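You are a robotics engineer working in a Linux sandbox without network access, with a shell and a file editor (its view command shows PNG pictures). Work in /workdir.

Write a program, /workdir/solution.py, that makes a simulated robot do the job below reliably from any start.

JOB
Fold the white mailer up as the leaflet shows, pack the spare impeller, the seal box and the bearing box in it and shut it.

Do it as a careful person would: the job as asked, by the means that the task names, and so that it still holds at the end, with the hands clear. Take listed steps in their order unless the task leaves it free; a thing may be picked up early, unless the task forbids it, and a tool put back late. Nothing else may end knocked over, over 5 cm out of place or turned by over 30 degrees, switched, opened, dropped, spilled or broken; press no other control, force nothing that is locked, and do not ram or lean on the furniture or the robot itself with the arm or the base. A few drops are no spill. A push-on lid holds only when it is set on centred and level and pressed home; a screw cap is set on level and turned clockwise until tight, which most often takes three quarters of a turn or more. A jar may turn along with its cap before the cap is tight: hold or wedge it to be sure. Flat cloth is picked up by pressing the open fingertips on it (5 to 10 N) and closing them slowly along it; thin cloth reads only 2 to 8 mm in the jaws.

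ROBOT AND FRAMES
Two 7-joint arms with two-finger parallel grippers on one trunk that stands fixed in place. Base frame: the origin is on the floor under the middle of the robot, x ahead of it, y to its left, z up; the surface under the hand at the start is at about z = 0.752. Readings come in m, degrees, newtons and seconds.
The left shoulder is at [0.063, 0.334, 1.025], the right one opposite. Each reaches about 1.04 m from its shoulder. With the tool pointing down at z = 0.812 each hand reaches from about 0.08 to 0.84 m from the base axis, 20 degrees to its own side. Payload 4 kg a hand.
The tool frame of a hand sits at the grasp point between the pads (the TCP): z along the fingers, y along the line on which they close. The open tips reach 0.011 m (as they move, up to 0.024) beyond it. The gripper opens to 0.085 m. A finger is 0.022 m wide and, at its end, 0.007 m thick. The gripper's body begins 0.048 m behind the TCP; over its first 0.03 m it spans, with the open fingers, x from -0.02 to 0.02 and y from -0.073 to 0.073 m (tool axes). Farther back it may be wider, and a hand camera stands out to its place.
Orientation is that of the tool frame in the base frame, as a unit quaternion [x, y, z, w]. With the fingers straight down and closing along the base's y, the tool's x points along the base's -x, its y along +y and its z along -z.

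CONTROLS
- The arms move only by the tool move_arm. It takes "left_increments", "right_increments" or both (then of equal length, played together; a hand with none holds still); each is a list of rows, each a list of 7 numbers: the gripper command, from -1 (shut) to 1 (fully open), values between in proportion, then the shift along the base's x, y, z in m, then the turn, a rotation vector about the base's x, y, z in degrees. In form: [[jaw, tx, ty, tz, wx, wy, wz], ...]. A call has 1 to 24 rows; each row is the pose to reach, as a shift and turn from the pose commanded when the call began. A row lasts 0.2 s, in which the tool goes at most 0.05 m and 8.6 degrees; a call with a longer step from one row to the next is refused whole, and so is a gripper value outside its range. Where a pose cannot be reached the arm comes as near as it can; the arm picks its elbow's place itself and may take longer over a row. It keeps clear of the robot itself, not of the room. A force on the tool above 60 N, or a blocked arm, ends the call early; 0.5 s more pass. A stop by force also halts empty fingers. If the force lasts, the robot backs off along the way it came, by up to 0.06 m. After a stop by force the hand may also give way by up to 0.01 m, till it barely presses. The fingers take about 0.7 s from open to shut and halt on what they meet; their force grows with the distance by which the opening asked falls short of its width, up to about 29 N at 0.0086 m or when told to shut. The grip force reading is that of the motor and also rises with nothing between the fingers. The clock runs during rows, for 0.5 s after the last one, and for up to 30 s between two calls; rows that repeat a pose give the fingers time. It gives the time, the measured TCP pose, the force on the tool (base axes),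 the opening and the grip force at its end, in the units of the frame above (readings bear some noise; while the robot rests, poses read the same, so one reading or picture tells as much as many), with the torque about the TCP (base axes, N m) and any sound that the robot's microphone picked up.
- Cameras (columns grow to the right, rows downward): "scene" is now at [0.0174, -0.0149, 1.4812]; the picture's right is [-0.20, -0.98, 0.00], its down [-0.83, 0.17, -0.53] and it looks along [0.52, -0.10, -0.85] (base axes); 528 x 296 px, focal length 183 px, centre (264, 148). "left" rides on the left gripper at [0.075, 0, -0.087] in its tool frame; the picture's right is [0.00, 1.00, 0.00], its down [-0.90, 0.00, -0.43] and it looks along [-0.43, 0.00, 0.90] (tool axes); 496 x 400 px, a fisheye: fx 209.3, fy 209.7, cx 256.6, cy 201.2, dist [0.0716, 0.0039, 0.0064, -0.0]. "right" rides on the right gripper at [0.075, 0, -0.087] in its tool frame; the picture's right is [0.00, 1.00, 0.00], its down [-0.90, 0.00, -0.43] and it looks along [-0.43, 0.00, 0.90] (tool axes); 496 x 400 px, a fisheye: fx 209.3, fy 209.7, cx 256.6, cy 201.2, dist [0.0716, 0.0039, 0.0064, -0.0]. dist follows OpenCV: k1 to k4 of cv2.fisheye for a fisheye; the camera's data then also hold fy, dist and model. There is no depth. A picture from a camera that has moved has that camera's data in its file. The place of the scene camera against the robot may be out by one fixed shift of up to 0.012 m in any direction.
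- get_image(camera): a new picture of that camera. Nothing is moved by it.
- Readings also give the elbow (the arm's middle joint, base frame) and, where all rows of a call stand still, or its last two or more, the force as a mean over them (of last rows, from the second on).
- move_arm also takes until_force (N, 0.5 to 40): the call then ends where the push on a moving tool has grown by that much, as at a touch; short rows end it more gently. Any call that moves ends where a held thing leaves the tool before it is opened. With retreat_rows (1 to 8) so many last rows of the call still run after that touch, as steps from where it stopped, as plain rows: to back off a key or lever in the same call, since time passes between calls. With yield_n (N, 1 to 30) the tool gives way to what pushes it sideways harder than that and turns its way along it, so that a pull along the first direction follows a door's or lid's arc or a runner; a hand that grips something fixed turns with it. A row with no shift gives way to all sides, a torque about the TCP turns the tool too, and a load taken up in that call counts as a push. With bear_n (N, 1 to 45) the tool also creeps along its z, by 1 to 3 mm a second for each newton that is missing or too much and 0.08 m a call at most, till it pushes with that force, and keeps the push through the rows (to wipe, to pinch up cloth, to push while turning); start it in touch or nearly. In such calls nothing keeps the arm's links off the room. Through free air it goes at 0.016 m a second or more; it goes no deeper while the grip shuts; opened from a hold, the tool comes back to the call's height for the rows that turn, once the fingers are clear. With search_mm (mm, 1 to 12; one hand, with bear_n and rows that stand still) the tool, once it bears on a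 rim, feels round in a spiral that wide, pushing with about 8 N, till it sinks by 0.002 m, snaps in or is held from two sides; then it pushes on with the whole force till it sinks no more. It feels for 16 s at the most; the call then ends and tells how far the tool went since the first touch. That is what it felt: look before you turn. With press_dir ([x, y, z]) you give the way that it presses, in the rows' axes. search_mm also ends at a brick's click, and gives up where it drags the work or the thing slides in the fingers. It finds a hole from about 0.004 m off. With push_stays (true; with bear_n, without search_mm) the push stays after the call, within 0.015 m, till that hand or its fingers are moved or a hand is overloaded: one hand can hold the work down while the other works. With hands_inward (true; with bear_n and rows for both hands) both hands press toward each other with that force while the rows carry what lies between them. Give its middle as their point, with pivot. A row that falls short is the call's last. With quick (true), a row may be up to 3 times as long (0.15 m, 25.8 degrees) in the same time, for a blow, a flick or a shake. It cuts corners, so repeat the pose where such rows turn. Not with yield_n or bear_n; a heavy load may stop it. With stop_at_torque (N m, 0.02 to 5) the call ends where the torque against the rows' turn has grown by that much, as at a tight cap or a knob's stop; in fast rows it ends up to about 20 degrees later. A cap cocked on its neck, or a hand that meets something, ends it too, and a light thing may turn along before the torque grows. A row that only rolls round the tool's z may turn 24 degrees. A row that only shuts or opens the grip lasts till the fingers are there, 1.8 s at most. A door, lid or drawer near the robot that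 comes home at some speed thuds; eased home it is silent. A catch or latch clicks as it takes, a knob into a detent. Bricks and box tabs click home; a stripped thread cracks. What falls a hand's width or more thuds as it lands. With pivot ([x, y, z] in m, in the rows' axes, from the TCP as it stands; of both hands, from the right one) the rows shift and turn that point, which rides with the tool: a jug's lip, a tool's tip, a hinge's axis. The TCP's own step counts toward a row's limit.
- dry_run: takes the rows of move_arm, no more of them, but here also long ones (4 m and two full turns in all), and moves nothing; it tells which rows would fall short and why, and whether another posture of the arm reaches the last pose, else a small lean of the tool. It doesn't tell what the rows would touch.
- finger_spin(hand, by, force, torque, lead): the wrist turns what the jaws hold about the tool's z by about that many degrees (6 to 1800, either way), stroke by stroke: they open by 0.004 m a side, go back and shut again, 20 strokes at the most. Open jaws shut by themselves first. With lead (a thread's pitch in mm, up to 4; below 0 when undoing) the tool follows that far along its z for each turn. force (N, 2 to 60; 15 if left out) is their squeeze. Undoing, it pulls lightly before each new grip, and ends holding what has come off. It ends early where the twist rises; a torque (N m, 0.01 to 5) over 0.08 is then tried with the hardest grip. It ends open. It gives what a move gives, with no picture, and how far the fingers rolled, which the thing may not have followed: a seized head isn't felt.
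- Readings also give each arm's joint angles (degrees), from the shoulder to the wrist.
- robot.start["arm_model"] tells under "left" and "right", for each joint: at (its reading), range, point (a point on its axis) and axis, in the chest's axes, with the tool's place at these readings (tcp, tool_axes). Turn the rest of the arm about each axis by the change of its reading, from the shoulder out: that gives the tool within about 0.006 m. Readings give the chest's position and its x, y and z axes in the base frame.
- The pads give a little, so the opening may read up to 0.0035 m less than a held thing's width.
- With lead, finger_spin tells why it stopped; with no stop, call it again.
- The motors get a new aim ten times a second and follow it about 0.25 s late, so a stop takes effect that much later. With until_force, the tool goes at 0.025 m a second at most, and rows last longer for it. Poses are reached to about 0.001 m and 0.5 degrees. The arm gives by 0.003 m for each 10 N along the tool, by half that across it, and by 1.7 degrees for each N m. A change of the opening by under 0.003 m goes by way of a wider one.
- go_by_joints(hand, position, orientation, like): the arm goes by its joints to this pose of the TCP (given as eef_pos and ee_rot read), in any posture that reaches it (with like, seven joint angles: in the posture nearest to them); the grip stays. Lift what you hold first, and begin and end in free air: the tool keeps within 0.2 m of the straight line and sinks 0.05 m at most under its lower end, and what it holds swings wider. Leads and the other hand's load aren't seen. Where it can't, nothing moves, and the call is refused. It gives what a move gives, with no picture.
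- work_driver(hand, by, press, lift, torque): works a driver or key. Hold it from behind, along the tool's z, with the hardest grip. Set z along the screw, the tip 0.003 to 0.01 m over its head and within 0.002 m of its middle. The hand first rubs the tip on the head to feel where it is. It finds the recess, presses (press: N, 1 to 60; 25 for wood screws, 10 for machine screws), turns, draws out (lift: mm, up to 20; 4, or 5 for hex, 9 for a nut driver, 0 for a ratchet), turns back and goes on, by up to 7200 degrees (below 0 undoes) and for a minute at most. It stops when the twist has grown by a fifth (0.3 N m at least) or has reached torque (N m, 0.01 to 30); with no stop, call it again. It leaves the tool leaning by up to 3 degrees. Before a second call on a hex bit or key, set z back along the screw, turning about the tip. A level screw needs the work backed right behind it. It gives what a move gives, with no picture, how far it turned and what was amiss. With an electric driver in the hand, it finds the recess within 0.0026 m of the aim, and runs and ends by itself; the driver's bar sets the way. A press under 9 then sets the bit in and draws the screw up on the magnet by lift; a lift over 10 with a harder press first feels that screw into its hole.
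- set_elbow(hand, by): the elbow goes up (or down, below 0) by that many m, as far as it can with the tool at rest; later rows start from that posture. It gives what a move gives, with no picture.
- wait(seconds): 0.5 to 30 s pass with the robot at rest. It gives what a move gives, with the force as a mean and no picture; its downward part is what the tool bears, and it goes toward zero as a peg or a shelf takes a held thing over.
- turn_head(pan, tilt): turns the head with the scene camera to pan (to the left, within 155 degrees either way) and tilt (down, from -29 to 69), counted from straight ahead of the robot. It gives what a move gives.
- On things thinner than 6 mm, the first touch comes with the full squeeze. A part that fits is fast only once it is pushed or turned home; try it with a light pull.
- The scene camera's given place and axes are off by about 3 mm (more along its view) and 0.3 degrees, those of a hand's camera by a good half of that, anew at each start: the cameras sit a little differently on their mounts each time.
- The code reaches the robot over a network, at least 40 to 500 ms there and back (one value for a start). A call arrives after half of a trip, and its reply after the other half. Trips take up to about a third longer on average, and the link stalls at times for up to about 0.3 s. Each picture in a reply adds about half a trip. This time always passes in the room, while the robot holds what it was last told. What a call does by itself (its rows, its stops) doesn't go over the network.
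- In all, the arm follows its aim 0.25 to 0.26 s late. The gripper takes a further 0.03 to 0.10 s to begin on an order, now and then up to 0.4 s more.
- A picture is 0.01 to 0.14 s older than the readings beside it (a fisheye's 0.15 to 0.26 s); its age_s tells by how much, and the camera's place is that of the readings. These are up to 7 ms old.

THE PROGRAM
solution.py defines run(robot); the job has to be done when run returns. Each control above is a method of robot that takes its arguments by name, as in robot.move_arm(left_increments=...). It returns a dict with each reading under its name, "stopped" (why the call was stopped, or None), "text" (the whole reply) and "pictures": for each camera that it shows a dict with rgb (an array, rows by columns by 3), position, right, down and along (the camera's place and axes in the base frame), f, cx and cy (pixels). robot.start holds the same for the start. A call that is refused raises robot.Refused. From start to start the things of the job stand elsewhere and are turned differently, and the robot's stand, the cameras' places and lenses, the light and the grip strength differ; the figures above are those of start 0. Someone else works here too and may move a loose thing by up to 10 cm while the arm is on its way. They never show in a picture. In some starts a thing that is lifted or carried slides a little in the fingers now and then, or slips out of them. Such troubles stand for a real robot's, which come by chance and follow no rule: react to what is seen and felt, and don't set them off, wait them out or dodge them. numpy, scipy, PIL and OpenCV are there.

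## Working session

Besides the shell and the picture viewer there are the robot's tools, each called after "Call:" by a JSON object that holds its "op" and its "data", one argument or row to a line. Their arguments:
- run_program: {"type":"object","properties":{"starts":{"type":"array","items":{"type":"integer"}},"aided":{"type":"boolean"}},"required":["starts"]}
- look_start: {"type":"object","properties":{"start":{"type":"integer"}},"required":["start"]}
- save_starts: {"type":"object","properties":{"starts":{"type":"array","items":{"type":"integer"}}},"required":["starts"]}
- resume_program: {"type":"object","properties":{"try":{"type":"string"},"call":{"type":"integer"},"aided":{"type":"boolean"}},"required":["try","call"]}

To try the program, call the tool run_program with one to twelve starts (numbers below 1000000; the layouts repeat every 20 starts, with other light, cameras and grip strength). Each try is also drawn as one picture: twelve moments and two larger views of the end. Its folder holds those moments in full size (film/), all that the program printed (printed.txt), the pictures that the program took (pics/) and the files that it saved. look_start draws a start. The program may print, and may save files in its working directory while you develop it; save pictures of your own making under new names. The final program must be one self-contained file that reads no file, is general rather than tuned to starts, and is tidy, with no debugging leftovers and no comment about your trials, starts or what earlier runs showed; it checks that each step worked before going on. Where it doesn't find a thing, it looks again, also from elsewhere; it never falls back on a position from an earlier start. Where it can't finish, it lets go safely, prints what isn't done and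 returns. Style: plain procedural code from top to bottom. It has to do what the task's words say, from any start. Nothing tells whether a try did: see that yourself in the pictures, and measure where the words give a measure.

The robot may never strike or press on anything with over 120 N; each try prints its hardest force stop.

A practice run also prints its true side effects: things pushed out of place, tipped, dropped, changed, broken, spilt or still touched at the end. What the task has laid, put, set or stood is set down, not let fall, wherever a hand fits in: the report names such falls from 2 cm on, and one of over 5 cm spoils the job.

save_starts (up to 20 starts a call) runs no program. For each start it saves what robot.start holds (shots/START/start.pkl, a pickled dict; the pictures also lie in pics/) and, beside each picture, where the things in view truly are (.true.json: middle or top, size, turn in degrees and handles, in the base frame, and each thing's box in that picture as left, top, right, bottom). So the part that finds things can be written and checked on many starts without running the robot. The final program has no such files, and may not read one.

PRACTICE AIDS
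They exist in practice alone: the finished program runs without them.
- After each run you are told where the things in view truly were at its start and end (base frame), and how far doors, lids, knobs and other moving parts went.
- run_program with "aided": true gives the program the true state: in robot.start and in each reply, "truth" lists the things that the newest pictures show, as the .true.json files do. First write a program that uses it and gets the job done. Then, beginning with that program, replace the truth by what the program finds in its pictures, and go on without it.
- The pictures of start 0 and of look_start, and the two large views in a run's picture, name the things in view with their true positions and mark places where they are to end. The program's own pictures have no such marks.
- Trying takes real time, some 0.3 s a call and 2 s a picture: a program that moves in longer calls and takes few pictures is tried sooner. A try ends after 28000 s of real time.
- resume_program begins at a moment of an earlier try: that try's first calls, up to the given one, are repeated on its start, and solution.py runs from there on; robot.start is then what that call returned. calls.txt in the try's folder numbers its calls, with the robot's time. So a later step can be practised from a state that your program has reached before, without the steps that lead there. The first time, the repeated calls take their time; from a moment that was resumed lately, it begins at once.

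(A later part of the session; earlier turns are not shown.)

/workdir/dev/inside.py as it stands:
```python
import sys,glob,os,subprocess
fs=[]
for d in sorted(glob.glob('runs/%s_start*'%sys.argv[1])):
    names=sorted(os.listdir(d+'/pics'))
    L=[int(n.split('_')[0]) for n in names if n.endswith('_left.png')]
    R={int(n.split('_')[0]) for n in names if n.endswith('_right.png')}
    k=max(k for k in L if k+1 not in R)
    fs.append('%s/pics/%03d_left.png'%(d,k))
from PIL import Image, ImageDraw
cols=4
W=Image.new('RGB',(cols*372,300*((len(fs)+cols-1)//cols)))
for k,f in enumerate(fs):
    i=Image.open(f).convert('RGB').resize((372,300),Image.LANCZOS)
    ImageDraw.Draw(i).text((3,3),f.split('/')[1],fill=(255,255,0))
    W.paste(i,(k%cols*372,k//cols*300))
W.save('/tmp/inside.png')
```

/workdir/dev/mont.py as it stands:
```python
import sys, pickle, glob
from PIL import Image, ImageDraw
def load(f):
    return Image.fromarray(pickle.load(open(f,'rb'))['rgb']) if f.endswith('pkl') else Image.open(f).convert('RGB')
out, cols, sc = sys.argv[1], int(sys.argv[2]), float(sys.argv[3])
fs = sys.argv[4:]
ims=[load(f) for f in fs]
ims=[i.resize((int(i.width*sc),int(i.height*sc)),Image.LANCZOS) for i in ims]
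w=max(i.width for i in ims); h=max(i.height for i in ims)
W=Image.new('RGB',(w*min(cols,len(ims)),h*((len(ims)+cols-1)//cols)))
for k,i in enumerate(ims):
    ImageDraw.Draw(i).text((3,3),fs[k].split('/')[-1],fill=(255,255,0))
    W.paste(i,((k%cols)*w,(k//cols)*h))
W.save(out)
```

View /tmp/inside.png

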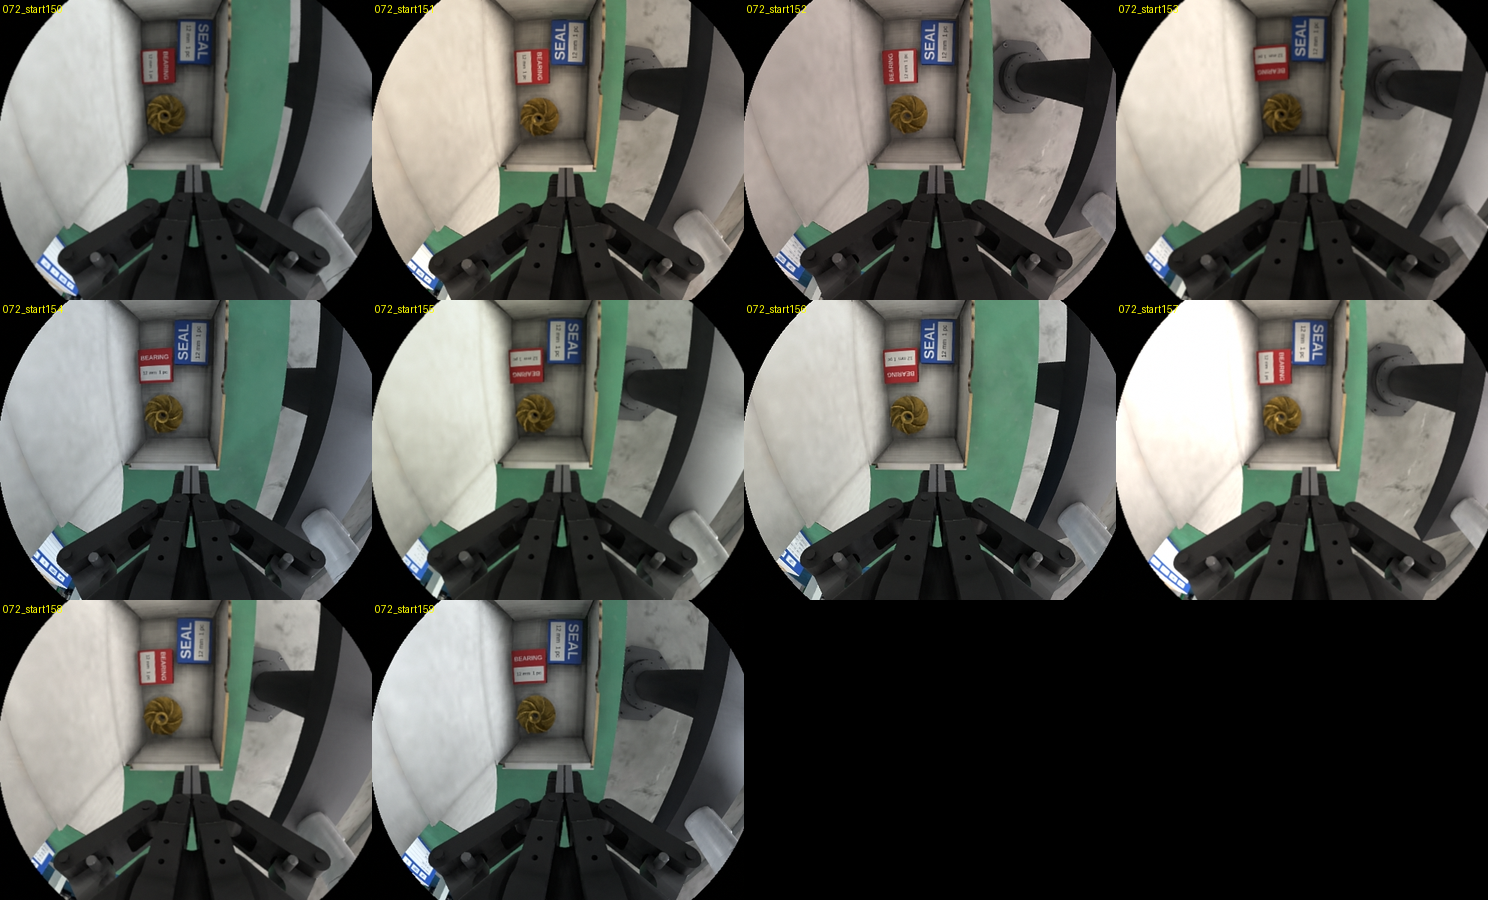

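View /tmp/ends.png

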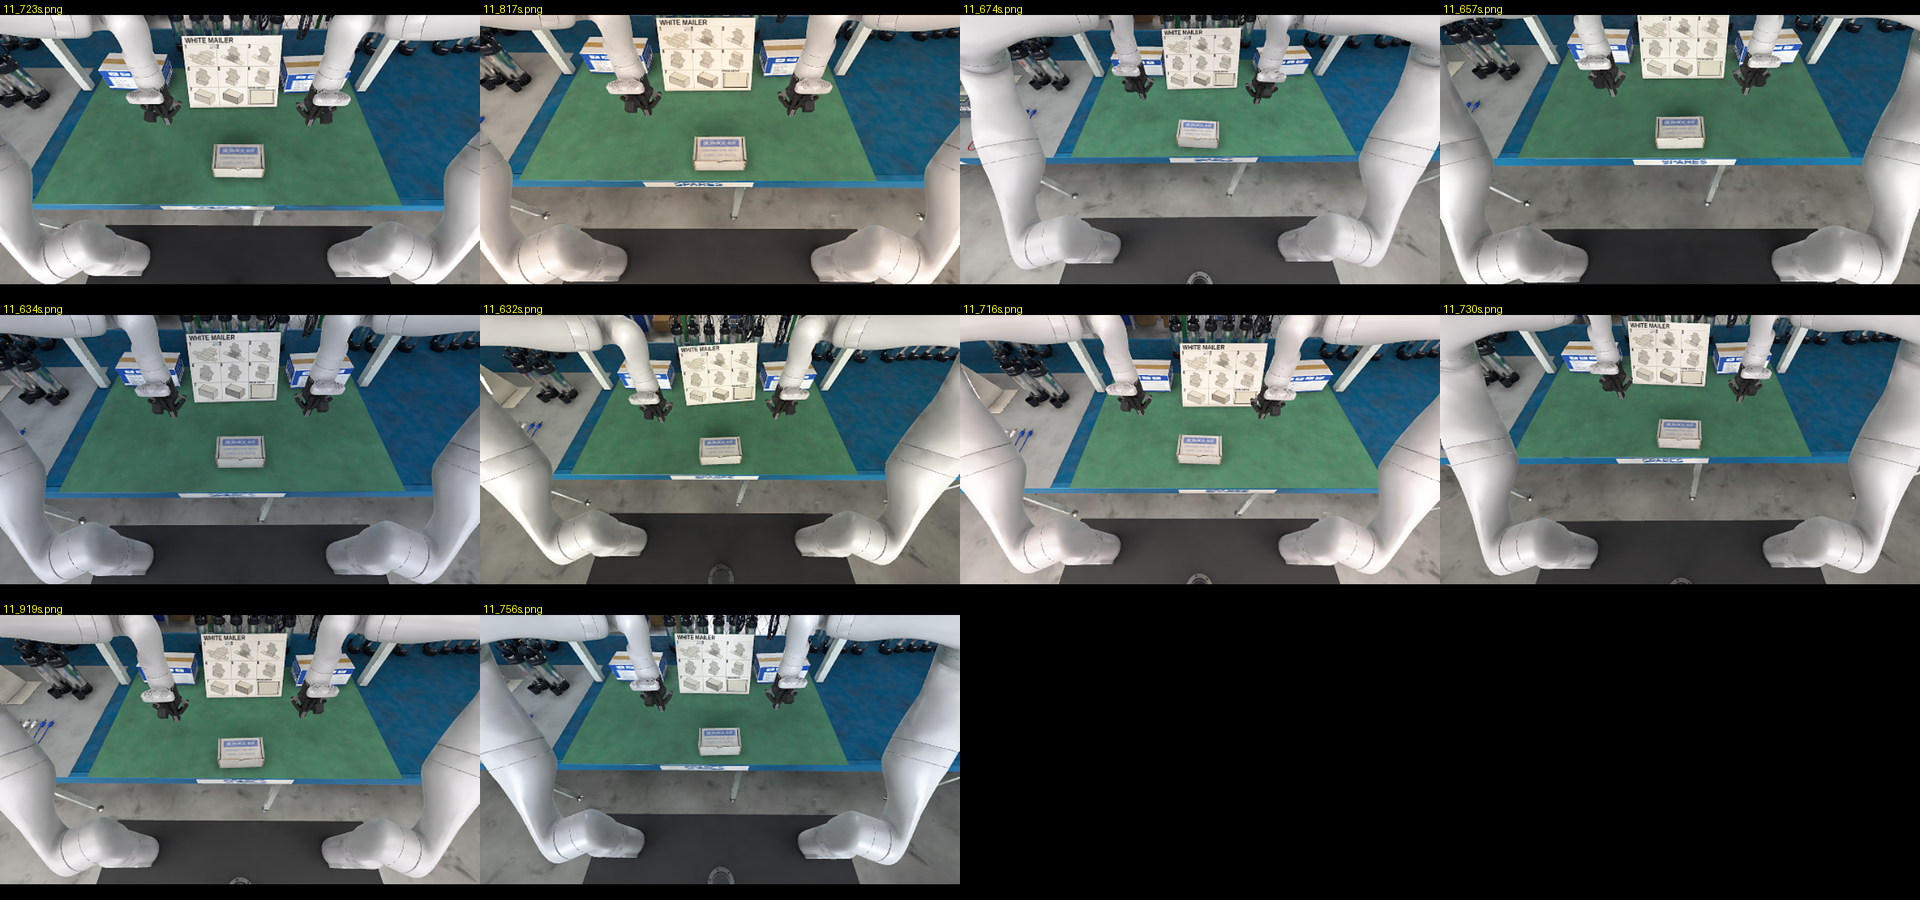

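Call:
{"op": "run_program", "data": {
  "starts": [160,161,162,163,164,165,166,167,168,169]
}}

```text
start 160: the program ran to its end; ended at 696 s after 351 calls; force stops 0; side effects: none; picture: runs/073_start160/film.png
truly, at the start (base frame, m): white mailer middle [0.416, -0.087, 0.753], turned -97.0 degrees; spare impeller middle [0.565, 0.206, 0.76], turned -132.0 degrees; white mailer inside top [0.42, -0.088, 0.755], turned -97.0 degrees; seal box middle [0.512, -0.355, 0.76], turned 89.0 degrees; bearing box middle [0.373, -0.451, 0.76], turned 63.0 degrees; white mailer left outer wall middle [0.431, 0.043, 0.753], turned to -0.0 degrees (shut 90.0, open 0.0); white mailer left wall top middle [0.435, 0.084, 0.753], turned to 0.0 degrees (shut 90.0, open 0.0); white mailer left back ear middle [0.516, 0.015, 0.753], turned to 0.0 degrees (shut 90.0, open 0.0); white mailer left inner wall middle [0.44, 0.123, 0.753], turned to 0.0 degrees (shut 90.0, open 0.0); white mailer left front ear middle [0.342, 0.035, 0.753], turned to -0.0 degrees (shut 90.0, open 0.0); white mailer back wall middle [0.504, -0.097, 0.753], turned to -0.0 degrees (shut 90.0, open 0.0); white mailer left lid wing middle [0.602, 0.002, 0.753], turned to 0.0 degrees (shut 90.0, open 0.0); white mailer front wall middle [0.328, -0.077, 0.753], turned to -0.0 degrees (shut 90.0, open 0.0); white mailer right inner wall middle [0.392, -0.298, 0.753], turned to 0.0 degrees (shut 90.0, open 0.0); white mailer lid middle [0.591, -0.107, 0.753], turned to -0.0 degrees (shut 90.0, open 0.0); white mailer right wall top middle [0.396, -0.258, 0.753], turned to 0.0 degrees (shut 90.0, open 0.0)
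truly, at the end (base frame, m): white mailer middle [0.447, 0.001, 0.753], turned -91.0 degrees; white mailer right wall top middle [0.446, -0.089, 0.829], turned to 90.2 degrees (shut 90.0, open 0.0); white mailer left wall top middle [0.449, 0.091, 0.828], turned to 91.0 degrees (shut 90.0, open 0.0); white mailer right outer wall middle [0.446, -0.092, 0.791], turned to 89.6 degrees (shut 90.0, open 0.0); white mailer left outer wall middle [0.449, 0.095, 0.791], turned to 89.6 degrees (shut 90.0, open 0.0); white mailer right lid wing middle [0.449, -0.081, 0.799], turned to 89.6 degrees (shut 90.0, open 0.0); white mailer right inner wall middle [0.446, -0.085, 0.792], turned to 89.2 degrees (shut 90.0, open 0.0); white mailer left inner wall middle [0.448, 0.088, 0.792], turned to 88.5 degrees (shut 90.0, open 0.0); white mailer lid middle [0.447, 0.001, 0.826], turned to 91.6 degrees (shut 90.0, open 0.0); white mailer back wall middle [0.498, 0.001, 0.791], turned to 91.0 degrees (shut 90.0, open 0.0); white mailer front wall middle [0.395, 0.002, 0.791], turned to 89.3 degrees (shut 90.0, open 0.0); leaflet middle [0.87, -0.061, 0.885], turned -89.0 degrees
truly, parts that move: white mailer left outer wall turns from 90 (shut) to 0 (open) degrees: -0 at the start, -0.1 to 90.3 on the way, 89.6 at the end; white mailer left wall top turns from 90 (shut) to 0 (open) degrees: 0 at the start, 0 to 92.5 on the way, 91 at the end; white mailer left back ear turns from 90 (shut) to 0 (open) degrees: 0 at the start, -25.3 to 156.3 on the way, 89.5 at the end; white mailer left inner wall turns from 90 (shut) to 0 (open) degrees: 0 at the start, 0 to 111.1 on the way, 88.5 at the end; white mailer left front ear turns from 90 (shut) to 0 (open) degrees: -0 at the start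, -29.7 to 153.8 on the way, 89.5 at the end; white mailer back wall turns from 90 (shut) to 0 (open) degrees: -0 at the start, -0 to 147 on the way, 91 at the end; white mailer left lid wing turns from 90 (shut) to 0 (open) degrees: 0 at the start, 0 to 158.4 on the way, 89.8 at the end; white mailer front wall turns from 90 (shut) to 0 (open) degrees: -0 at the start, -0 to 147.7 on the way, 89.3 at the end
the mailer is folded, packed and shut

start 161: the program ran to its end; ended at 707 s after 428 calls; force stops 0; side effects: none; picture: runs/073_start161/film.png
truly, at the start (base frame, m): white mailer middle [0.539, 0.052, 0.753], turned -72.0 degrees; spare impeller middle [0.495, 0.339, 0.76], turned 151.0 degrees; white mailer inside top [0.543, 0.053, 0.755], turned -72.0 degrees; seal box middle [0.755, -0.086, 0.76], turned -175.0 degrees; bearing box middle [0.498, -0.179, 0.76], turned -31.0 degrees; white mailer left wall top middle [0.487, 0.215, 0.753], turned to 0.0 degrees (shut 90.0, open 0.0); white mailer left outer wall middle [0.5, 0.177, 0.753], turned to -0.0 degrees (shut 90.0, open 0.0); white mailer left inner wall middle [0.475, 0.253, 0.753], turned to 0.0 degrees (shut 90.0, open 0.0); white mailer left back ear middle [0.589, 0.186, 0.753], turned to 0.0 degrees (shut 90.0, open 0.0); white mailer left front ear middle [0.422, 0.133, 0.753], turned to -0.0 degrees (shut 90.0, open 0.0); white mailer left lid wing middle [0.673, 0.209, 0.753], turned to 0.0 degrees (shut 90.0, open 0.0); white mailer back wall middle [0.624, 0.079, 0.753], turned to -0.0 degrees (shut 90.0, open 0.0); white mailer front wall middle [0.455, 0.025, 0.753], turned to -0.0 degrees (shut 90.0, open 0.0); white mailer right front ear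 middle [0.49, -0.082, 0.753], turned to -0.0 degrees (shut 90.0, open 0.0); white mailer lid middle [0.708, 0.105, 0.753], turned to -0.0 degrees (shut 90.0, open 0.0); white mailer right wall top middle [0.591, -0.112, 0.753], turned to 0.0 degrees (shut 90.0, open 0.0)
truly, at the end (base frame, m): white mailer left wall top middle [0.486, 0.091, 0.829], turned to 90.3 degrees (shut 90.0, open 0.0); white mailer right wall top middle [0.483, -0.09, 0.829], turned to 88.9 degrees (shut 90.0, open 0.0); white mailer left outer wall middle [0.486, 0.094, 0.791], turned to 89.6 degrees (shut 90.0, open 0.0); white mailer right outer wall middle [0.483, -0.093, 0.791], turned to 89.6 degrees (shut 90.0, open 0.0); white mailer right lid wing middle [0.486, -0.082, 0.799], turned to 89.2 degrees (shut 90.0, open 0.0); white mailer left inner wall middle [0.486, 0.087, 0.792], turned to 89.1 degrees (shut 90.0, open 0.0); white mailer right inner wall middle [0.483, -0.086, 0.792], turned to 90.6 degrees (shut 90.0, open 0.0); white mailer lid middle [0.485, 0.0, 0.826], turned to 91.6 degrees (shut 90.0, open 0.0); white mailer back wall middle [0.535, 0.0, 0.791], turned to 91.0 degrees (shut 90.0, open 0.0); white mailer front wall middle [0.432, 0.001, 0.791], turned to 89.3 degrees (shut 90.0, open 0.0)
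truly, parts that move: white mailer left wall top turns from 90 (shut) to 0 (open) degrees: 0 at the start, -0.1 to 91.6 on the way, 90.3 at the end; white mailer left outer wall turns from 90 (shut) to 0 (open) degrees: -0 at the start, -0.1 to 90.3 on the way, 89.6 at the end; white mailer left inner wall turns from 90 (shut) to 0 (open) degrees: 0 at the start, 0 to 108.8 on the way, 89.1 at the end; white mailer left back ear turns from 90 (shut) to 0 (open) degrees: 0 at the start, -27 to 159.3 on the way, 89.5 at the end; white mailer left front ear turns from 90 (shut) to 0 (open) degrees: -0 at the start, -33 to 154.4 on the way, 89.5 at the end; white mailer left lid wing turns from 90 (shut) to 0 (open) degrees: 0 at the start, 0 to 161.2 on the way, 90.9 at the end; white mailer back wall turns from 90 (shut) to 0 (open) degrees: -0 at the start, -0 to 147.5 on the way, 91 at the end; white mailer front wall turns from 90 (shut) to 0 (open) degrees: -0 at the start, -0.2 to 148.4 on the way, 89.3 at the end
trying again, because the bearing box is not in the fingers
looking again, because stopped in row 7 (right hand): the held thing left the tool; the commanded pose is now the measured one
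the mailer is folded, packed and shut

start 162: the program ran to its end; ended at 694 s after 351 calls; force stops 0; side effects: none; picture: runs/073_start162/film.png
truly, at the start (base frame, m): white mailer middle [0.362, -0.067, 0.753], turned -66.0 degrees; spare impeller middle [0.325, 0.27, 0.76], turned 41.0 degrees; white mailer inside top [0.366, -0.066, 0.755], turned -66.0 degrees; seal box middle [0.332, -0.424, 0.76], turned 99.0 degrees; bearing box middle [0.429, -0.382, 0.76], turned 76.0 degrees; white mailer left lid wing middle [0.478, 0.104, 0.753], turned to 0.0 degrees (shut 90.0, open 0.0); white mailer left back ear middle [0.397, 0.071, 0.753], turned to 0.0 degrees (shut 90.0, open 0.0); white mailer back wall middle [0.444, -0.031, 0.753], turned to -0.0 degrees (shut 90.0, open 0.0); white mailer lid middle [0.524, 0.004, 0.753], turned to -0.0 degrees (shut 90.0, open 0.0); white mailer tuck flap middle [0.6, 0.038, 0.753], turned to -0.0 degrees (shut 90.0, open 0.0); white mailer left outer wall middle [0.309, 0.052, 0.753], turned to -0.0 degrees (shut 90.0, open 0.0); white mailer right lid wing middle [0.567, -0.097, 0.753], turned to 0.0 degrees (shut 90.0, open 0.0); white mailer left wall top middle [0.293, 0.09, 0.753], turned to 0.0 degrees (shut 90.0, open 0.0); white mailer right back ear middle [0.488, -0.135, 0.753], turned to 0.0 degrees (shut 90.0, open 0.0); white mailer right inner wall middle [0.448, -0.261, 0.753], turned to 0.0 degrees (shut 90.0, open 0.0); white mailer left inner wall middle [0.276, 0.126, 0.753], turned to 0.0 degrees (shut 90.0, open 0.0)
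truly, at the end (base frame, m): white mailer left wall top middle [0.397, 0.093, 0.828], turned to 91.3 degrees (shut 90.0, open 0.0); white mailer right wall top middle [0.401, -0.087, 0.828], turned to 90.4 degrees (shut 90.0, open 0.0); white mailer left outer wall middle [0.397, 0.097, 0.791], turned to 89.6 degrees (shut 90.0, open 0.0); white mailer right outer wall middle [0.401, -0.09, 0.791], turned to 89.6 degrees (shut 90.0, open 0.0); white mailer right lid wing middle [0.403, -0.079, 0.799], turned to 90.5 degrees (shut 90.0, open 0.0); white mailer left inner wall middle [0.397, 0.089, 0.792], turned to 88.2 degrees (shut 90.0, open 0.0); white mailer right inner wall middle [0.401, -0.083, 0.792], turned to 89.0 degrees (shut 90.0, open 0.0); white mailer lid middle [0.399, 0.003, 0.826], turned to 91.6 degrees (shut 90.0, open 0.0); white mailer back wall middle [0.45, 0.004, 0.791], turned to 91.0 degrees (shut 90.0, open 0.0); white mailer tuck flap middle [0.35, 0.002, 0.79], turned to 88.0 degrees (shut 90.0, open 0.0); white mailer front wall middle [0.347, 0.002, 0.791], turned to 89.3 degrees (shut 90.0, open 0.0); leaflet middle [0.809, -0.066, 0.885], turned -92.0 degrees
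truly, parts that move: white mailer left lid wing turns from 90 (shut) to 0 (open) degrees: 0 at the start, 0 to 158.2 on the way, 89.7 at the end; white mailer left back ear turns from 90 (shut) to 0 (open) degrees: 0 at the start, -27.8 to 157.3 on the way, 89.5 at the end; white mailer back wall turns from 90 (shut) to 0 (open) degrees: -0 at the start, -0 to 148.1 on the way, 91 at the end; white mailer lid turns from 90 (shut) to 0 (open) degrees: -0 at the start, -29.9 to 91.6 on the way, 91.6 at the end; white mailer tuck flap turns from 90 (shut) to 0 (open) degrees: -0 at the start, -0.5 to 110.8 on the way, 88 at the end; white mailer left outer wall turns from 90 (shut) to 0 (open) degrees: -0 at the start, -0.1 to 90.3 on the way, 89.6 at the end; white mailer right lid wing turns from 90 (shut) to 0 (open) degrees: 0 at the start, 0 to 159.6 on the way, 90.5 at the end; white mailer left wall top turns from 90 (shut) to 0 (open) degrees: 0 at the start, 0 to 92.8 on the way, 91.3 at the end
the mailer is folded, packed and shut

start 163: the program ran to its end; ended at 656 s after 360 calls; force stops 0; side effects: none; picture: runs/073_start163/film.png
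truly, at the start (base frame, m): white mailer middle [0.528, 0.012, 0.753], turned -63.0 degrees; spare impeller middle [0.566, 0.365, 0.76], turned 151.0 degrees; white mailer inside top [0.532, 0.014, 0.755], turned -63.0 degrees; seal box middle [0.543, -0.287, 0.76], turned 159.0 degrees; bearing box middle [0.456, -0.238, 0.76], turned 144.0 degrees; white mailer left back ear middle [0.556, 0.152, 0.753], turned to 0.0 degrees (shut 90.0, open 0.0); white mailer left outer wall middle [0.469, 0.129, 0.753], turned to -0.0 degrees (shut 90.0, open 0.0); white mailer left wall top middle [0.451, 0.166, 0.753], turned to 0.0 degrees (shut 90.0, open 0.0); white mailer left inner wall middle [0.433, 0.201, 0.753], turned to 0.0 degrees (shut 90.0, open 0.0); white mailer left lid wing middle [0.635, 0.189, 0.753], turned to 0.0 degrees (shut 90.0, open 0.0); white mailer back wall middle [0.608, 0.052, 0.753], turned to -0.0 degrees (shut 90.0, open 0.0); white mailer left front ear middle [0.399, 0.073, 0.753], turned to -0.0 degrees (shut 90.0, open 0.0); white mailer lid middle [0.686, 0.092, 0.753], turned to -0.0 degrees (shut 90.0, open 0.0); white mailer right front ear middle [0.501, -0.128, 0.753], turned to -0.0 degrees (shut 90.0, open 0.0); white mailer front wall middle [0.449, -0.028, 0.753], turned to -0.0 degrees (shut 90.0, open 0.0); white mailer right inner wall middle [0.624, -0.177, 0.753], turned to 0.0 degrees (shut 90.0, open 0.0)
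truly, at the end (base frame, m): white mailer middle [0.48, -0.001, 0.753], turned -91.0 degrees; white mailer left wall top middle [0.482, 0.089, 0.829], turned to 90.0 degrees (shut 90.0, open 0.0); white mailer right wall top middle [0.477, -0.091, 0.829], turned to 89.1 degrees (shut 90.0, open 0.0); white mailer left outer wall middle [0.482, 0.092, 0.791], turned to 89.6 degrees (shut 90.0, open 0.0); white mailer right outer wall middle [0.477, -0.095, 0.791], turned to 89.6 degrees (shut 90.0, open 0.0); white mailer right lid wing middle [0.48, -0.083, 0.799], turned to 90.1 degrees (shut 90.0, open 0.0); white mailer left inner wall middle [0.482, 0.085, 0.792], turned to 89.5 degrees (shut 90.0, open 0.0); white mailer right inner wall middle [0.477, -0.087, 0.792], turned to 90.3 degrees (shut 90.0, open 0.0); white mailer lid middle [0.48, -0.001, 0.826], turned to 91.6 degrees (shut 90.0, open 0.0); white mailer back wall middle [0.53, -0.002, 0.791], turned to 91.0 degrees (shut 90.0, open 0.0); white mailer tuck flap middle [0.431, 0.0, 0.79], turned to 88.0 degrees (shut 90.0, open 0.0); white mailer front wall middle [0.428, 0.0, 0.791], turned to 89.3 degrees (shut 90.0, open 0.0)
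truly, parts that move: white mailer left back ear turns from 90 (shut) to 0 (open) degrees: 0 at the start, -24.9 to 155.7 on the way, 89.5 at the end; white mailer left outer wall turns from 90 (shut) to 0 (open) degrees: -0 at the start, -0.1 to 90.3 on the way, 89.6 at the end; white mailer left wall top turns from 90 (shut) to 0 (open) degrees: 0 at the start, 0 to 91 on the way, 90 at the end; white mailer left inner wall turns from 90 (shut) to 0 (open) degrees: 0 at the start, 0 to 106.2 on the way, 89.5 at the end; white mailer left lid wing turns from 90 (shut) to 0 (open) degrees: 0 at the start, 0 to 157.4 on the way, 89.2 at the end; white mailer back wall turns from 90 (shut) to 0 (open) degrees: -0 at the start, -0 to 146.8 on the way, 91 at the end; white mailer left front ear turns from 90 (shut) to 0 (open) degrees: -0 at the start, -30.2 to 157.7 on the way, 89.5 at the end; white mailer lid turns from 90 (shut) to 0 (open) degrees: -0 at the start, -30.5 to 91.6 on the way, 91.6 at the end
the mailer is folded, packed and shut

start 164: the program ran to its end; ended at 801 s after 365 calls; force stops 0; side effects: none; picture: runs/073_start164/film.png
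truly, at the start (base frame, m): white mailer middle [0.562, 0.16, 0.753], turned -21.0 degrees; spare impeller middle [0.534, 0.51, 0.76], turned 127.0 degrees; white mailer inside top [0.563, 0.164, 0.755], turned -21.0 degrees; seal box middle [0.481, -0.08, 0.76], turned 16.0 degrees; bearing box middle [0.47, -0.339, 0.76], turned -28.0 degrees; white mailer left lid wing middle [0.524, 0.363, 0.753], turned to 0.0 degrees (shut 90.0, open 0.0); white mailer left back ear middle [0.489, 0.283, 0.753], turned to 0.0 degrees (shut 90.0, open 0.0); white mailer lid middle [0.626, 0.324, 0.753], turned to -0.0 degrees (shut 90.0, open 0.0); white mailer back wall middle [0.594, 0.243, 0.753], turned to -0.0 degrees (shut 90.0, open 0.0); white mailer tuck flap middle [0.657, 0.402, 0.753], turned to -0.0 degrees (shut 90.0, open 0.0); white mailer left outer wall middle [0.44, 0.208, 0.753], turned to -0.0 degrees (shut 90.0, open 0.0); white mailer left wall top middle [0.402, 0.223, 0.753], turned to -0.0 degrees (shut 90.0, open 0.0); white mailer left inner wall middle [0.365, 0.237, 0.753], turned to -0.0 degrees (shut 90.0, open 0.0); white mailer right lid wing middle [0.728, 0.283, 0.753], turned to 0.0 degrees (shut 90.0, open 0.0); white mailer right back ear middle [0.699, 0.2, 0.753], turned to 0.0 degrees (shut 90.0, open 0.0); white mailer left front ear middle [0.425, 0.12, 0.753], turned to -0.0 degrees (shut 90.0, open 0.0)
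truly, at the end (base frame, m): white mailer middle [0.482, 0.0, 0.753], turned -90.0 degrees; white mailer right wall top middle [0.482, -0.09, 0.828], turned to 90.5 degrees (shut 90.0, open 0.0); white mailer left wall top middle [0.482, 0.09, 0.828], turned to 91.6 degrees (shut 90.0, open 0.0); white mailer right outer wall middle [0.482, -0.094, 0.791], turned to 89.6 degrees (shut 90.0, open 0.0); white mailer left outer wall middle [0.482, 0.094, 0.791], turned to 89.6 degrees (shut 90.0, open 0.0); white mailer right lid wing middle [0.485, -0.082, 0.799], turned to 90.5 degrees (shut 90.0, open 0.0); white mailer right inner wall middle [0.482, -0.086, 0.792], turned to 89.0 degrees (shut 90.0, open 0.0); white mailer left inner wall middle [0.482, 0.086, 0.792], turned to 87.9 degrees (shut 90.0, open 0.0); white mailer lid middle [0.482, 0.0, 0.826], turned to 91.6 degrees (shut 90.0, open 0.0); white mailer back wall middle [0.533, 0.0, 0.791], turned to 91.0 degrees (shut 90.0, open 0.0); white mailer front wall middle [0.43, 0.0, 0.791], turned to 89.3 degrees (shut 90.0, open 0.0); leaflet middle [0.943, 0.081, 0.885], turned -96.0 degrees
truly, parts that move: white mailer left lid wing turns from 90 (shut) to 0 (open) degrees: 0 at the start, 0 to 158.5 on the way, 90.5 at the end; white mailer left back ear turns from 90 (shut) to 0 (open) degrees: 0 at the start, -26.4 to 155.8 on the way, 89.5 at the end; white mailer lid turns from 90 (shut) to 0 (open) degrees: -0 at the start, -30.6 to 91.7 on the way, 91.6 at the end; white mailer back wall turns from 90 (shut) to 0 (open) degrees: -0 at the start, -0 to 147.3 on the way, 91 at the end; white mailer tuck flap turns from 90 (shut) to 0 (open) degrees: -0 at the start, -0.7 to 111.4 on the way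, 88 at the end; white mailer left outer wall turns from 90 (shut) to 0 (open) degrees: -0 at the start, -0.1 to 90.3 on the way, 89.6 at the end; white mailer left wall top turns from 90 (shut) to 0 (open) degrees: -0 at the start, -0 to 92.8 on the way, 91.6 at the end; white mailer left inner wall turns from 90 (shut) to 0 (open) degrees: -0 at the start, -0 to 108.9 on the way, 87.9 at the end
looking again, because stopped in row 10 (right hand): the held thing left the tool; the commanded pose is now the measured one
the mailer is folded, packed and shut

start 165: the program ran to its end; ended at 788 s after 373 calls; force stops 0; side effects: none; picture: runs/073_start165/film.png
truly, at the start (base frame, m): white mailer middle [0.42, -0.129, 0.753], turned -58.0 degrees; spare impeller middle [0.445, 0.202, 0.76], turned -105.0 degrees; white mailer inside top [0.424, -0.127, 0.755], turned -58.0 degrees; seal box middle [0.374, -0.418, 0.76], turned 137.0 degrees; bearing box middle [0.517, -0.461, 0.76], turned 147.0 degrees; white mailer left outer wall middle [0.35, -0.019, 0.753], turned to -0.0 degrees (shut 90.0, open 0.0); white mailer left wall top middle [0.328, 0.016, 0.753], turned to 0.0 degrees (shut 90.0, open 0.0); white mailer left back ear middle [0.434, 0.013, 0.753], turned to 0.0 degrees (shut 90.0, open 0.0); white mailer left inner wall middle [0.307, 0.05, 0.753], turned to 0.0 degrees (shut 90.0, open 0.0); white mailer left front ear middle [0.286, -0.081, 0.753], turned to -0.0 degrees (shut 90.0, open 0.0); white mailer back wall middle [0.496, -0.082, 0.753], turned to -0.0 degrees (shut 90.0, open 0.0); white mailer left lid wing middle [0.51, 0.057, 0.753], turned to 0.0 degrees (shut 90.0, open 0.0); white mailer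 front wall middle [0.345, -0.177, 0.753], turned to -0.0 degrees (shut 90.0, open 0.0); white mailer lid middle [0.569, -0.035, 0.753], turned to -0.0 degrees (shut 90.0, open 0.0); white mailer right back ear middle [0.554, -0.178, 0.753], turned to 0.0 degrees (shut 90.0, open 0.0); white mailer right outer wall middle [0.49, -0.24, 0.753], turned to -0.0 degrees (shut 90.0, open 0.0)
truly, at the end (base frame, m): white mailer right wall top middle [0.442, -0.088, 0.829], turned to 89.2 degrees (shut 90.0, open 0.0); white mailer left wall top middle [0.439, 0.092, 0.829], turned to 90.0 degrees (shut 90.0, open 0.0); white mailer left outer wall middle [0.439, 0.096, 0.791], turned to 89.6 degrees (shut 90.0, open 0.0); white mailer right outer wall middle [0.442, -0.092, 0.791], turned to 89.6 degrees (shut 90.0, open 0.0); white mailer right lid wing middle [0.444, -0.08, 0.799], turned to 90.3 degrees (shut 90.0, open 0.0); white mailer right inner wall middle [0.442, -0.084, 0.792], turned to 90.3 degrees (shut 90.0, open 0.0); white mailer left inner wall middle [0.439, 0.088, 0.792], turned to 89.4 degrees (shut 90.0, open 0.0); white mailer left front ear middle [0.41, 0.092, 0.79], turned to 89.4 degrees (shut 90.0, open 0.0); white mailer lid middle [0.441, 0.002, 0.826], turned to 91.6 degrees (shut 90.0, open 0.0); white mailer back wall middle [0.491, 0.003, 0.791], turned to 91.0 degrees (shut 90.0, open 0.0); white mailer tuck flap middle [0.392, 0.001, 0.79], turned to 88.0 degrees (shut 90.0, open 0.0); white mailer front wall middle [0.388, 0.001, 0.791], turned to 88.7 degrees (shut 90.0, open 0.0); leaflet middle [0.858, -0.096, 0.885], turned -91.0 degrees
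truly, parts that move: white mailer left outer wall turns from 90 (shut) to 0 (open) degrees: -0 at the start, -0.1 to 90.3 on the way, 89.6 at the end; white mailer left wall top turns from 90 (shut) to 0 (open) degrees: 0 at the start, -0.1 to 91.3 on the way, 90 at the end; white mailer left back ear turns from 90 (shut) to 0 (open) degrees: 0 at the start, -26.9 to 155.6 on the way, 89.5 at the end; white mailer left inner wall turns from 90 (shut) to 0 (open) degrees: 0 at the start, 0 to 111.1 on the way, 89.4 at the end; white mailer left front ear turns from 90 (shut) to 0 (open) degrees: -0 at the start, -27 to 156.9 on the way, 89.4 at the end; white mailer back wall turns from 90 (shut) to 0 (open) degrees: -0 at the start, -0 to 147.4 on the way, 91 at the end; white mailer left lid wing turns from 90 (shut) to 0 (open) degrees: 0 at the start, 0 to 158.7 on the way, 90.6 at the end; white mailer front wall turns from 90 (shut) to 0 (open) degrees: -0 at the start, -0 to 146.4 on the way, 88.7 at the end
looking again, because the seal box has moved
the mailer is folded, packed and shut

start 166: the program ran to its end; ended at 725 s after 415 calls; force stops 0; side effects: none; picture: runs/073_start166/film.png
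truly, at the start (base frame, m): white mailer middle [0.564, -0.017, 0.753], turned 110.0 degrees; spare impeller middle [0.407, 0.263, 0.76], turned -16.0 degrees; white mailer inside top [0.56, -0.018, 0.755], turned 110.0 degrees; seal box middle [0.532, -0.24, 0.76], turned -73.0 degrees; bearing box middle [0.368, -0.459, 0.76], turned -179.0 degrees; white mailer right outer wall middle [0.518, 0.106, 0.753], turned to -0.0 degrees (shut 90.0, open 0.0); white mailer right wall top middle [0.504, 0.144, 0.753], turned to 0.0 degrees (shut 90.0, open 0.0); white mailer right front ear middle [0.607, 0.119, 0.753], turned to -0.0 degrees (shut 90.0, open 0.0); white mailer right back ear middle [0.443, 0.058, 0.753], turned to 0.0 degrees (shut 90.0, open 0.0); white mailer left lid wing middle [0.438, -0.181, 0.753], turned to 0.0 degrees (shut 90.0, open 0.0); white mailer right inner wall middle [0.49, 0.181, 0.753], turned to 0.0 degrees (shut 90.0, open 0.0); white mailer left back ear middle [0.521, -0.153, 0.753], turned to 0.0 degrees (shut 90.0, open 0.0); white mailer front wall middle [0.647, 0.014, 0.753], turned to -0.0 degrees (shut 90.0, open 0.0); white mailer back wall middle [0.48, -0.048, 0.753], turned to -0.0 degrees (shut 90.0, open 0.0); white mailer left inner wall middle [0.637, -0.216, 0.753], turned to 0.0 degrees (shut 90.0, open 0.0); white mailer left wall top middle [0.624, -0.178, 0.753], turned to 0.0 degrees (shut 90.0, open 0.0)
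truly, at the end (base frame, m): white mailer right wall top middle [0.447, -0.088, 0.829], turned to 89.0 degrees (shut 90.0, open 0.0); white mailer left wall top middle [0.46, 0.092, 0.829], turned to 89.9 degrees (shut 90.0, open 0.0); white mailer right outer wall middle [0.447, -0.091, 0.791], turned to 89.6 degrees (shut 90.0, open 0.0); white mailer left outer wall middle [0.46, 0.095, 0.791], turned to 89.6 degrees (shut 90.0, open 0.0); white mailer right lid wing middle [0.45, -0.08, 0.799], turned to 90.1 degrees (shut 90.0, open 0.0); white mailer right inner wall middle [0.447, -0.084, 0.792], turned to 90.5 degrees (shut 90.0, open 0.0); white mailer left inner wall middle [0.46, 0.088, 0.792], turned to 89.5 degrees (shut 90.0, open 0.0); white mailer lid middle [0.454, 0.002, 0.826], turned to 91.6 degrees (shut 90.0, open 0.0); white mailer back wall middle [0.504, -0.002, 0.791], turned to 91.0 degrees (shut 90.0, open 0.0); white mailer tuck flap middle [0.405, 0.005, 0.79], turned to 88.0 degrees (shut 90.0, open 0.0); white mailer front wall middle [0.402, 0.006, 0.791], turned to 89.3 degrees (shut 90.0, open 0.0); leaflet middle [0.858, -0.047, 0.885], turned -88.0 degrees
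truly, parts that move: white mailer right outer wall turns from 90 (shut) to 0 (open) degrees: -0 at the start, -0 to 90.3 on the way, 89.6 at the end; white mailer right wall top turns from 90 (shut) to 0 (open) degrees: 0 at the start, 0 to 91 on the way, 89 at the end; white mailer right front ear turns from 90 (shut) to 0 (open) degrees: -0 at the start, -27.9 to 154.1 on the way, 89.5 at the end; white mailer right back ear turns from 90 (shut) to 0 (open) degrees: 0 at the start, -25.3 to 155.4 on the way, 89.5 at the end; white mailer left lid wing turns from 90 (shut) to 0 (open) degrees: 0 at the start, 0 to 161.5 on the way, 91.3 at the end; white mailer right inner wall turns from 90 (shut) to 0 (open) degrees: 0 at the start, 0 to 108.4 on the way, 90.5 at the end; white mailer left back ear turns from 90 (shut) to 0 (open) degrees: 0 at the start, -25.3 to 157 on the way, 89.5 at the end; white mailer front wall turns from 90 (shut) to 0 (open) degrees: -0 at the start, -0 to 146.9 on the way, 89.3 at the end
looking again, because stopped in row 8 (right hand): the held thing left the tool; the commanded pose is now the measured one
the mailer is folded, packed and shut

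start 167: the program ran to its end; ended at 739 s after 352 calls; force stops 0; side effects: none; picture: runs/073_start167/film.png
truly, at the start (base frame, m): white mailer middle [0.448, 0.058, 0.753], turned -119.0 degrees; spare impeller middle [0.394, 0.364, 0.76], turned -167.0 degrees; white mailer inside top [0.451, 0.057, 0.755], turned -119.0 degrees; seal box middle [0.401, -0.405, 0.76], turned -67.0 degrees; bearing box middle [0.473, -0.311, 0.76], turned 95.0 degrees; white mailer right lid wing middle [0.548, -0.122, 0.753], turned to 0.0 degrees (shut 90.0, open 0.0); white mailer left front ear middle [0.426, 0.2, 0.753], turned to -0.0 degrees (shut 90.0, open 0.0); white mailer right back ear middle [0.47, -0.083, 0.753], turned to 0.0 degrees (shut 90.0, open 0.0); white mailer left outer wall middle [0.511, 0.173, 0.753], turned to -0.0 degrees (shut 90.0, open 0.0); white mailer front wall middle [0.37, 0.101, 0.753], turned to -0.0 degrees (shut 90.0, open 0.0); white mailer left wall top middle [0.531, 0.209, 0.753], turned to 0.0 degrees (shut 90.0, open 0.0); white mailer right inner wall middle [0.345, -0.127, 0.753], turned to 0.0 degrees (shut 90.0, open 0.0); white mailer left inner wall middle [0.55, 0.244, 0.753], turned to 0.0 degrees (shut 90.0, open 0.0); white mailer right wall top middle [0.365, -0.092, 0.753], turned to 0.0 degrees (shut 90.0, open 0.0); white mailer right outer wall middle [0.384, -0.056, 0.753], turned to -0.0 degrees (shut 90.0, open 0.0); white mailer left back ear middle [0.579, 0.115, 0.753], turned to 0.0 degrees (shut 90.0, open 0.0)
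truly, at the end (base frame, m): white mailer left wall top middle [0.454, 0.09, 0.829], turned to 89.9 degrees (shut 90.0, open 0.0); white mailer right wall top middle [0.44, -0.09, 0.829], turned to 89.1 degrees (shut 90.0, open 0.0); white mailer left outer wall middle [0.454, 0.093, 0.791], turned to 89.6 degrees (shut 90.0, open 0.0); white mailer right outer wall middle [0.44, -0.093, 0.791], turned to 89.6 degrees (shut 90.0, open 0.0); white mailer right lid wing middle [0.443, -0.083, 0.799], turned to 89.2 degrees (shut 90.0, open 0.0); white mailer left inner wall middle [0.454, 0.086, 0.792], turned to 89.6 degrees (shut 90.0, open 0.0); white mailer right inner wall middle [0.44, -0.086, 0.792], turned to 90.4 degrees (shut 90.0, open 0.0); white mailer lid middle [0.447, 0.0, 0.826], turned to 91.6 degrees (shut 90.0, open 0.0); white mailer back wall middle [0.498, -0.004, 0.791], turned to 91.0 degrees (shut 90.0, open 0.0); white mailer front wall middle [0.395, 0.004, 0.791], turned to 89.3 degrees (shut 90.0, open 0.0); leaflet middle [0.853, 0.058, 0.885], turned -87.0 degrees
truly, parts that move: white mailer right lid wing turns from 90 (shut) to 0 (open) degrees: 0 at the start, 0 to 157.2 on the way, 89.2 at the end; white mailer left front ear turns from 90 (shut) to 0 (open) degrees: -0 at the start, -27.8 to 155.1 on the way, 89.5 at the end; white mailer right back ear turns from 90 (shut) to 0 (open) degrees: 0 at the start, -25.7 to 155.5 on the way, 89.5 at the end; white mailer left outer wall turns from 90 (shut) to 0 (open) degrees: -0 at the start, -0.1 to 90.4 on the way, 89.6 at the end; white mailer front wall turns from 90 (shut) to 0 (open) degrees: -0 at the start, -0 to 146.6 on the way, 89.3 at the end; white mailer left wall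 top turns from 90 (shut) to 0 (open) degrees: 0 at the start, 0 to 90.9 on the way, 89.9 at the end; white mailer right inner wall turns from 90 (shut) to 0 (open) degrees: 0 at the start, 0 to 111.3 on the way, 90.4 at the end; white mailer left inner wall turns from 90 (shut) to 0 (open) degrees: 0 at the start, 0 to 110.7 on the way, 89.6 at the end
the mailer is folded, packed and shut

start 168: the program ran to its end; ended at 677 s after 382 calls; force stops 0; side effects: none; picture: runs/073_start168/film.png
truly, at the start (base frame, m): white mailer middle [0.5, 0.117, 0.753], turned -143.0 degrees; spare impeller middle [0.524, 0.335, 0.76], turned 160.0 degrees; white mailer inside top [0.502, 0.113, 0.755], turned -143.0 degrees; seal box middle [0.558, -0.285, 0.76], turned -109.0 degrees; bearing box middle [0.481, -0.223, 0.76], turned 122.0 degrees; white mailer right lid wing middle [0.518, -0.089, 0.753], turned to 0.0 degrees (shut 90.0, open 0.0); white mailer right back ear middle [0.463, -0.021, 0.753], turned to 0.0 degrees (shut 90.0, open 0.0); white mailer tuck flap middle [0.657, -0.091, 0.753], turned to -0.0 degrees (shut 90.0, open 0.0); white mailer lid middle [0.606, -0.024, 0.753], turned to -0.0 degrees (shut 90.0, open 0.0); white mailer back wall middle [0.554, 0.045, 0.753], turned to -0.0 degrees (shut 90.0, open 0.0); white mailer front wall middle [0.447, 0.187, 0.753], turned to -0.0 degrees (shut 90.0, open 0.0); white mailer right outer wall middle [0.395, 0.038, 0.753], turned to -0.0 degrees (shut 90.0, open 0.0); white mailer right wall top middle [0.363, 0.013, 0.753], turned to -0.0 degrees (shut 90.0, open 0.0); white mailer right front ear middle [0.357, 0.118, 0.753], turned to -0.0 degrees (shut 90.0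, open 0.0); white mailer right inner wall middle [0.331, -0.011, 0.753], turned to -0.0 degrees (shut 90.0, open 0.0); white mailer left lid wing middle [0.693, 0.043, 0.753], turned to 0.0 degrees (shut 90.0, open 0.0)
truly, at the end (base frame, m): white mailer right wall top middle [0.416, -0.086, 0.829], turned to 88.6 degrees (shut 90.0, open 0.0); white mailer left wall top middle [0.429, 0.094, 0.829], turned to 90.0 degrees (shut 90.0, open 0.0); white mailer right outer wall middle [0.415, -0.089, 0.791], turned to 89.6 degrees (shut 90.0, open 0.0); white mailer left outer wall middle [0.429, 0.097, 0.791], turned to 89.6 degrees (shut 90.0, open 0.0); white mailer right lid wing middle [0.419, -0.077, 0.799], turned to 91.0 degrees (shut 90.0, open 0.0); white mailer right inner wall middle [0.416, -0.082, 0.792], turned to 90.9 degrees (shut 90.0, open 0.0); white mailer left inner wall middle [0.428, 0.09, 0.792], turned to 89.4 degrees (shut 90.0, open 0.0); white mailer left front ear middle [0.399, 0.096, 0.79], turned to 89.4 degrees (shut 90.0, open 0.0); white mailer lid middle [0.422, 0.004, 0.826], turned to 91.6 degrees (shut 90.0, open 0.0); white mailer back wall middle [0.473, 0.0, 0.791], turned to 91.0 degrees (shut 90.0, open 0.0); white mailer tuck flap middle [0.373, 0.008, 0.79], turned to 88.0 degrees (shut 90.0, open 0.0); white mailer front wall middle [0.37, 0.008, 0.791], turned to 88.4 degrees (shut 90.0, open 0.0)
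truly, parts that move: white mailer right lid wing turns from 90 (shut) to 0 (open) degrees: 0 at the start, 0 to 161.3 on the way, 91 at the end; white mailer right back ear turns from 90 (shut) to 0 (open) degrees: 0 at the start, -27.3 to 155.2 on the way, 89.5 at the end; white mailer tuck flap turns from 90 (shut) to 0 (open) degrees: -0 at the start, -1 to 110.8 on the way, 88 at the end; white mailer lid turns from 90 (shut) to 0 (open) degrees: -0 at the start, -29.5 to 91.6 on the way, 91.6 at the end; white mailer back wall turns from 90 (shut) to 0 (open) degrees: -0 at the start, -0 to 147.6 on the way, 91 at the end; white mailer front wall turns from 90 (shut) to 0 (open) degrees: -0 at the start, -1 to 147.1 on the way, 88.4 at the end; white mailer right outer wall turns from 90 (shut) to 0 (open) degrees: -0 at the start, -0 to 90.4 on the way, 89.6 at the end; white mailer right wall top turns from 90 (shut) to 0 (open) degrees: -0 at the start, -0 to 90.8 on the way, 88.6 at the end
trying again, because the bearing box is not in the fingers
the mailer is folded, packed and shut

start 169: the program ran to its end; ended at 665 s after 373 calls; force stops 0; side effects: none; picture: runs/073_start169/film.png
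truly, at the start (base frame, m): white mailer middle [0.511, -0.027, 0.753], turned -113.0 degrees; spare impeller middle [0.512, 0.315, 0.76], turned 11.0 degrees; white mailer inside top [0.515, -0.028, 0.755], turned -113.0 degrees; seal box middle [0.675, -0.404, 0.76], turned 154.0 degrees; bearing box middle [0.405, -0.321, 0.76], turned 145.0 degrees; white mailer left wall top middle [0.578, 0.132, 0.753], turned to 0.0 degrees (shut 90.0, open 0.0); white mailer left front ear middle [0.474, 0.111, 0.753], turned to -0.0 degrees (shut 90.0, open 0.0); white mailer left inner wall middle [0.593, 0.169, 0.753], turned to 0.0 degrees (shut 90.0, open 0.0); white mailer left outer wall middle [0.562, 0.094, 0.753], turned to -0.0 degrees (shut 90.0, open 0.0); white mailer right inner wall middle [0.429, -0.222, 0.753], turned to 0.0 degrees (shut 90.0, open 0.0); white mailer left back ear middle [0.636, 0.043, 0.753], turned to 0.0 degrees (shut 90.0, open 0.0); white mailer right wall top middle [0.445, -0.185, 0.753], turned to 0.0 degrees (shut 90.0, open 0.0); white mailer front wall middle [0.43, 0.008, 0.753], turned to -0.0 degrees (shut 90.0, open 0.0); white mailer right outer wall middle [0.461, -0.147, 0.753], turned to -0.0 degrees (shut 90.0, open 0.0); white mailer right back ear middle [0.548, -0.165, 0.753], turned to 0.0 degrees (shut 90.0, open 0.0); white mailer right lid wing middle [0.631, -0.196, 0.753], turned to 0.0 degrees (shut 90.0, open 0.0)
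truly, at the end (base frame, m): white mailer right wall top middle [0.422, -0.086, 0.828], turned to 91.4 degrees (shut 90.0, open 0.0); white mailer left wall top middle [0.436, 0.094, 0.828], turned to 91.7 degrees (shut 90.0, open 0.0); white mailer right outer wall middle [0.422, -0.089, 0.791], turned to 89.6 degrees (shut 90.0, open 0.0); white mailer left outer wall middle [0.437, 0.098, 0.791], turned to 89.6 degrees (shut 90.0, open 0.0); white mailer right lid wing middle [0.425, -0.078, 0.799], turned to 89.8 degrees (shut 90.0, open 0.0); white mailer right inner wall middle [0.422, -0.082, 0.792], turned to 88.1 degrees (shut 90.0, open 0.0); white mailer left inner wall middle [0.436, 0.091, 0.792], turned to 87.7 degrees (shut 90.0, open 0.0); white mailer lid middle [0.429, 0.004, 0.826], turned to 91.6 degrees (shut 90.0, open 0.0); white mailer back wall middle [0.48, 0.0, 0.791], turned to 91.0 degrees (shut 90.0, open 0.0); white mailer front wall middle [0.377, 0.009, 0.791], turned to 89.3 degrees (shut 90.0, open 0.0)
truly, parts that move: white mailer left wall top turns from 90 (shut) to 0 (open) degrees: 0 at the start, 0 to 93.7 on the way, 91.7 at the end; white mailer left front ear turns from 90 (shut) to 0 (open) degrees: -0 at the start, -27.7 to 153.2 on the way, 89.5 at the end; white mailer left inner wall turns from 90 (shut) to 0 (open) degrees: 0 at the start, 0 to 110.9 on the way, 87.7 at the end; white mailer left outer wall turns from 90 (shut) to 0 (open) degrees: -0 at the start, -0.1 to 90.4 on the way, 89.6 at the end; white mailer right inner wall turns from 90 (shut) to 0 (open) degrees: 0 at the start, 0 to 110.8 on the way, 88.1 at the end; white mailer left back ear turns from 90 (shut) to 0 (open) degrees: 0 at the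 start, -27.7 to 155.7 on the way, 89.5 at the end; white mailer right wall top turns from 90 (shut) to 0 (open) degrees: 0 at the start, 0 to 93.3 on the way, 91.4 at the end; white mailer front wall turns from 90 (shut) to 0 (open) degrees: -0 at the start, -2.2 to 146.6 on the way, 89.3 at the end
looking again, because the seal box is not in the middle of the fingers
the mailer is folded, packed and shut
```

```bash
cd /workdir; python3 dev/inside.py 073 && python3 dev/mont.py /tmp/ends.png 4 0.6 $(for d in runs/073_*; do ls $d/film/11_*; done); cmp solution.py runs/073_start169/solution.py && echo "solution.py is the tried file"; awk 'length>120' solution.py | wc -l; grep -nE "open\(|pickle|truth|import |sleep|trial|start [0-9]" solution.py; python3 -m pyflakes solution.py 2>&1 | head; grep -h . runs/07[23]_*/printed.txt | sort | uniq -c
```

```text
solution.py is the tried file
0
7:import cv2
8:import numpy as np
9:from scipy.spatial.transform import Rotation
python3.13: No module named pyflakes
      1 looking again, because stopped in row 10 (right hand): the held thing left the tool; the commanded pose is now the measured one
      1 looking again, because stopped in row 15 (right hand): the held thing left the tool; the commanded pose is now the measured one
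      1 looking again, because stopped in row 7 (right hand): the held thing left the tool; the commanded pose is now the measured one
      1 looking again, because stopped in row 8 (right hand): the held thing left the tool; the commanded pose is now the measured one
      1 looking again, because stopped in row 9 (left hand): the held thing left the tool; the commanded pose is now the measured one
      1 looking again, because the seal box has moved
      1 looking again, because the seal box is not in the middle of the fingers
      1 looking again, because the spare impeller is not in the middle of the fingers
     20 the mailer is folded, packed and shut
      2 trying again, because the bearing box is not in the fingers
      1 trying again, because the seal box has moved
```

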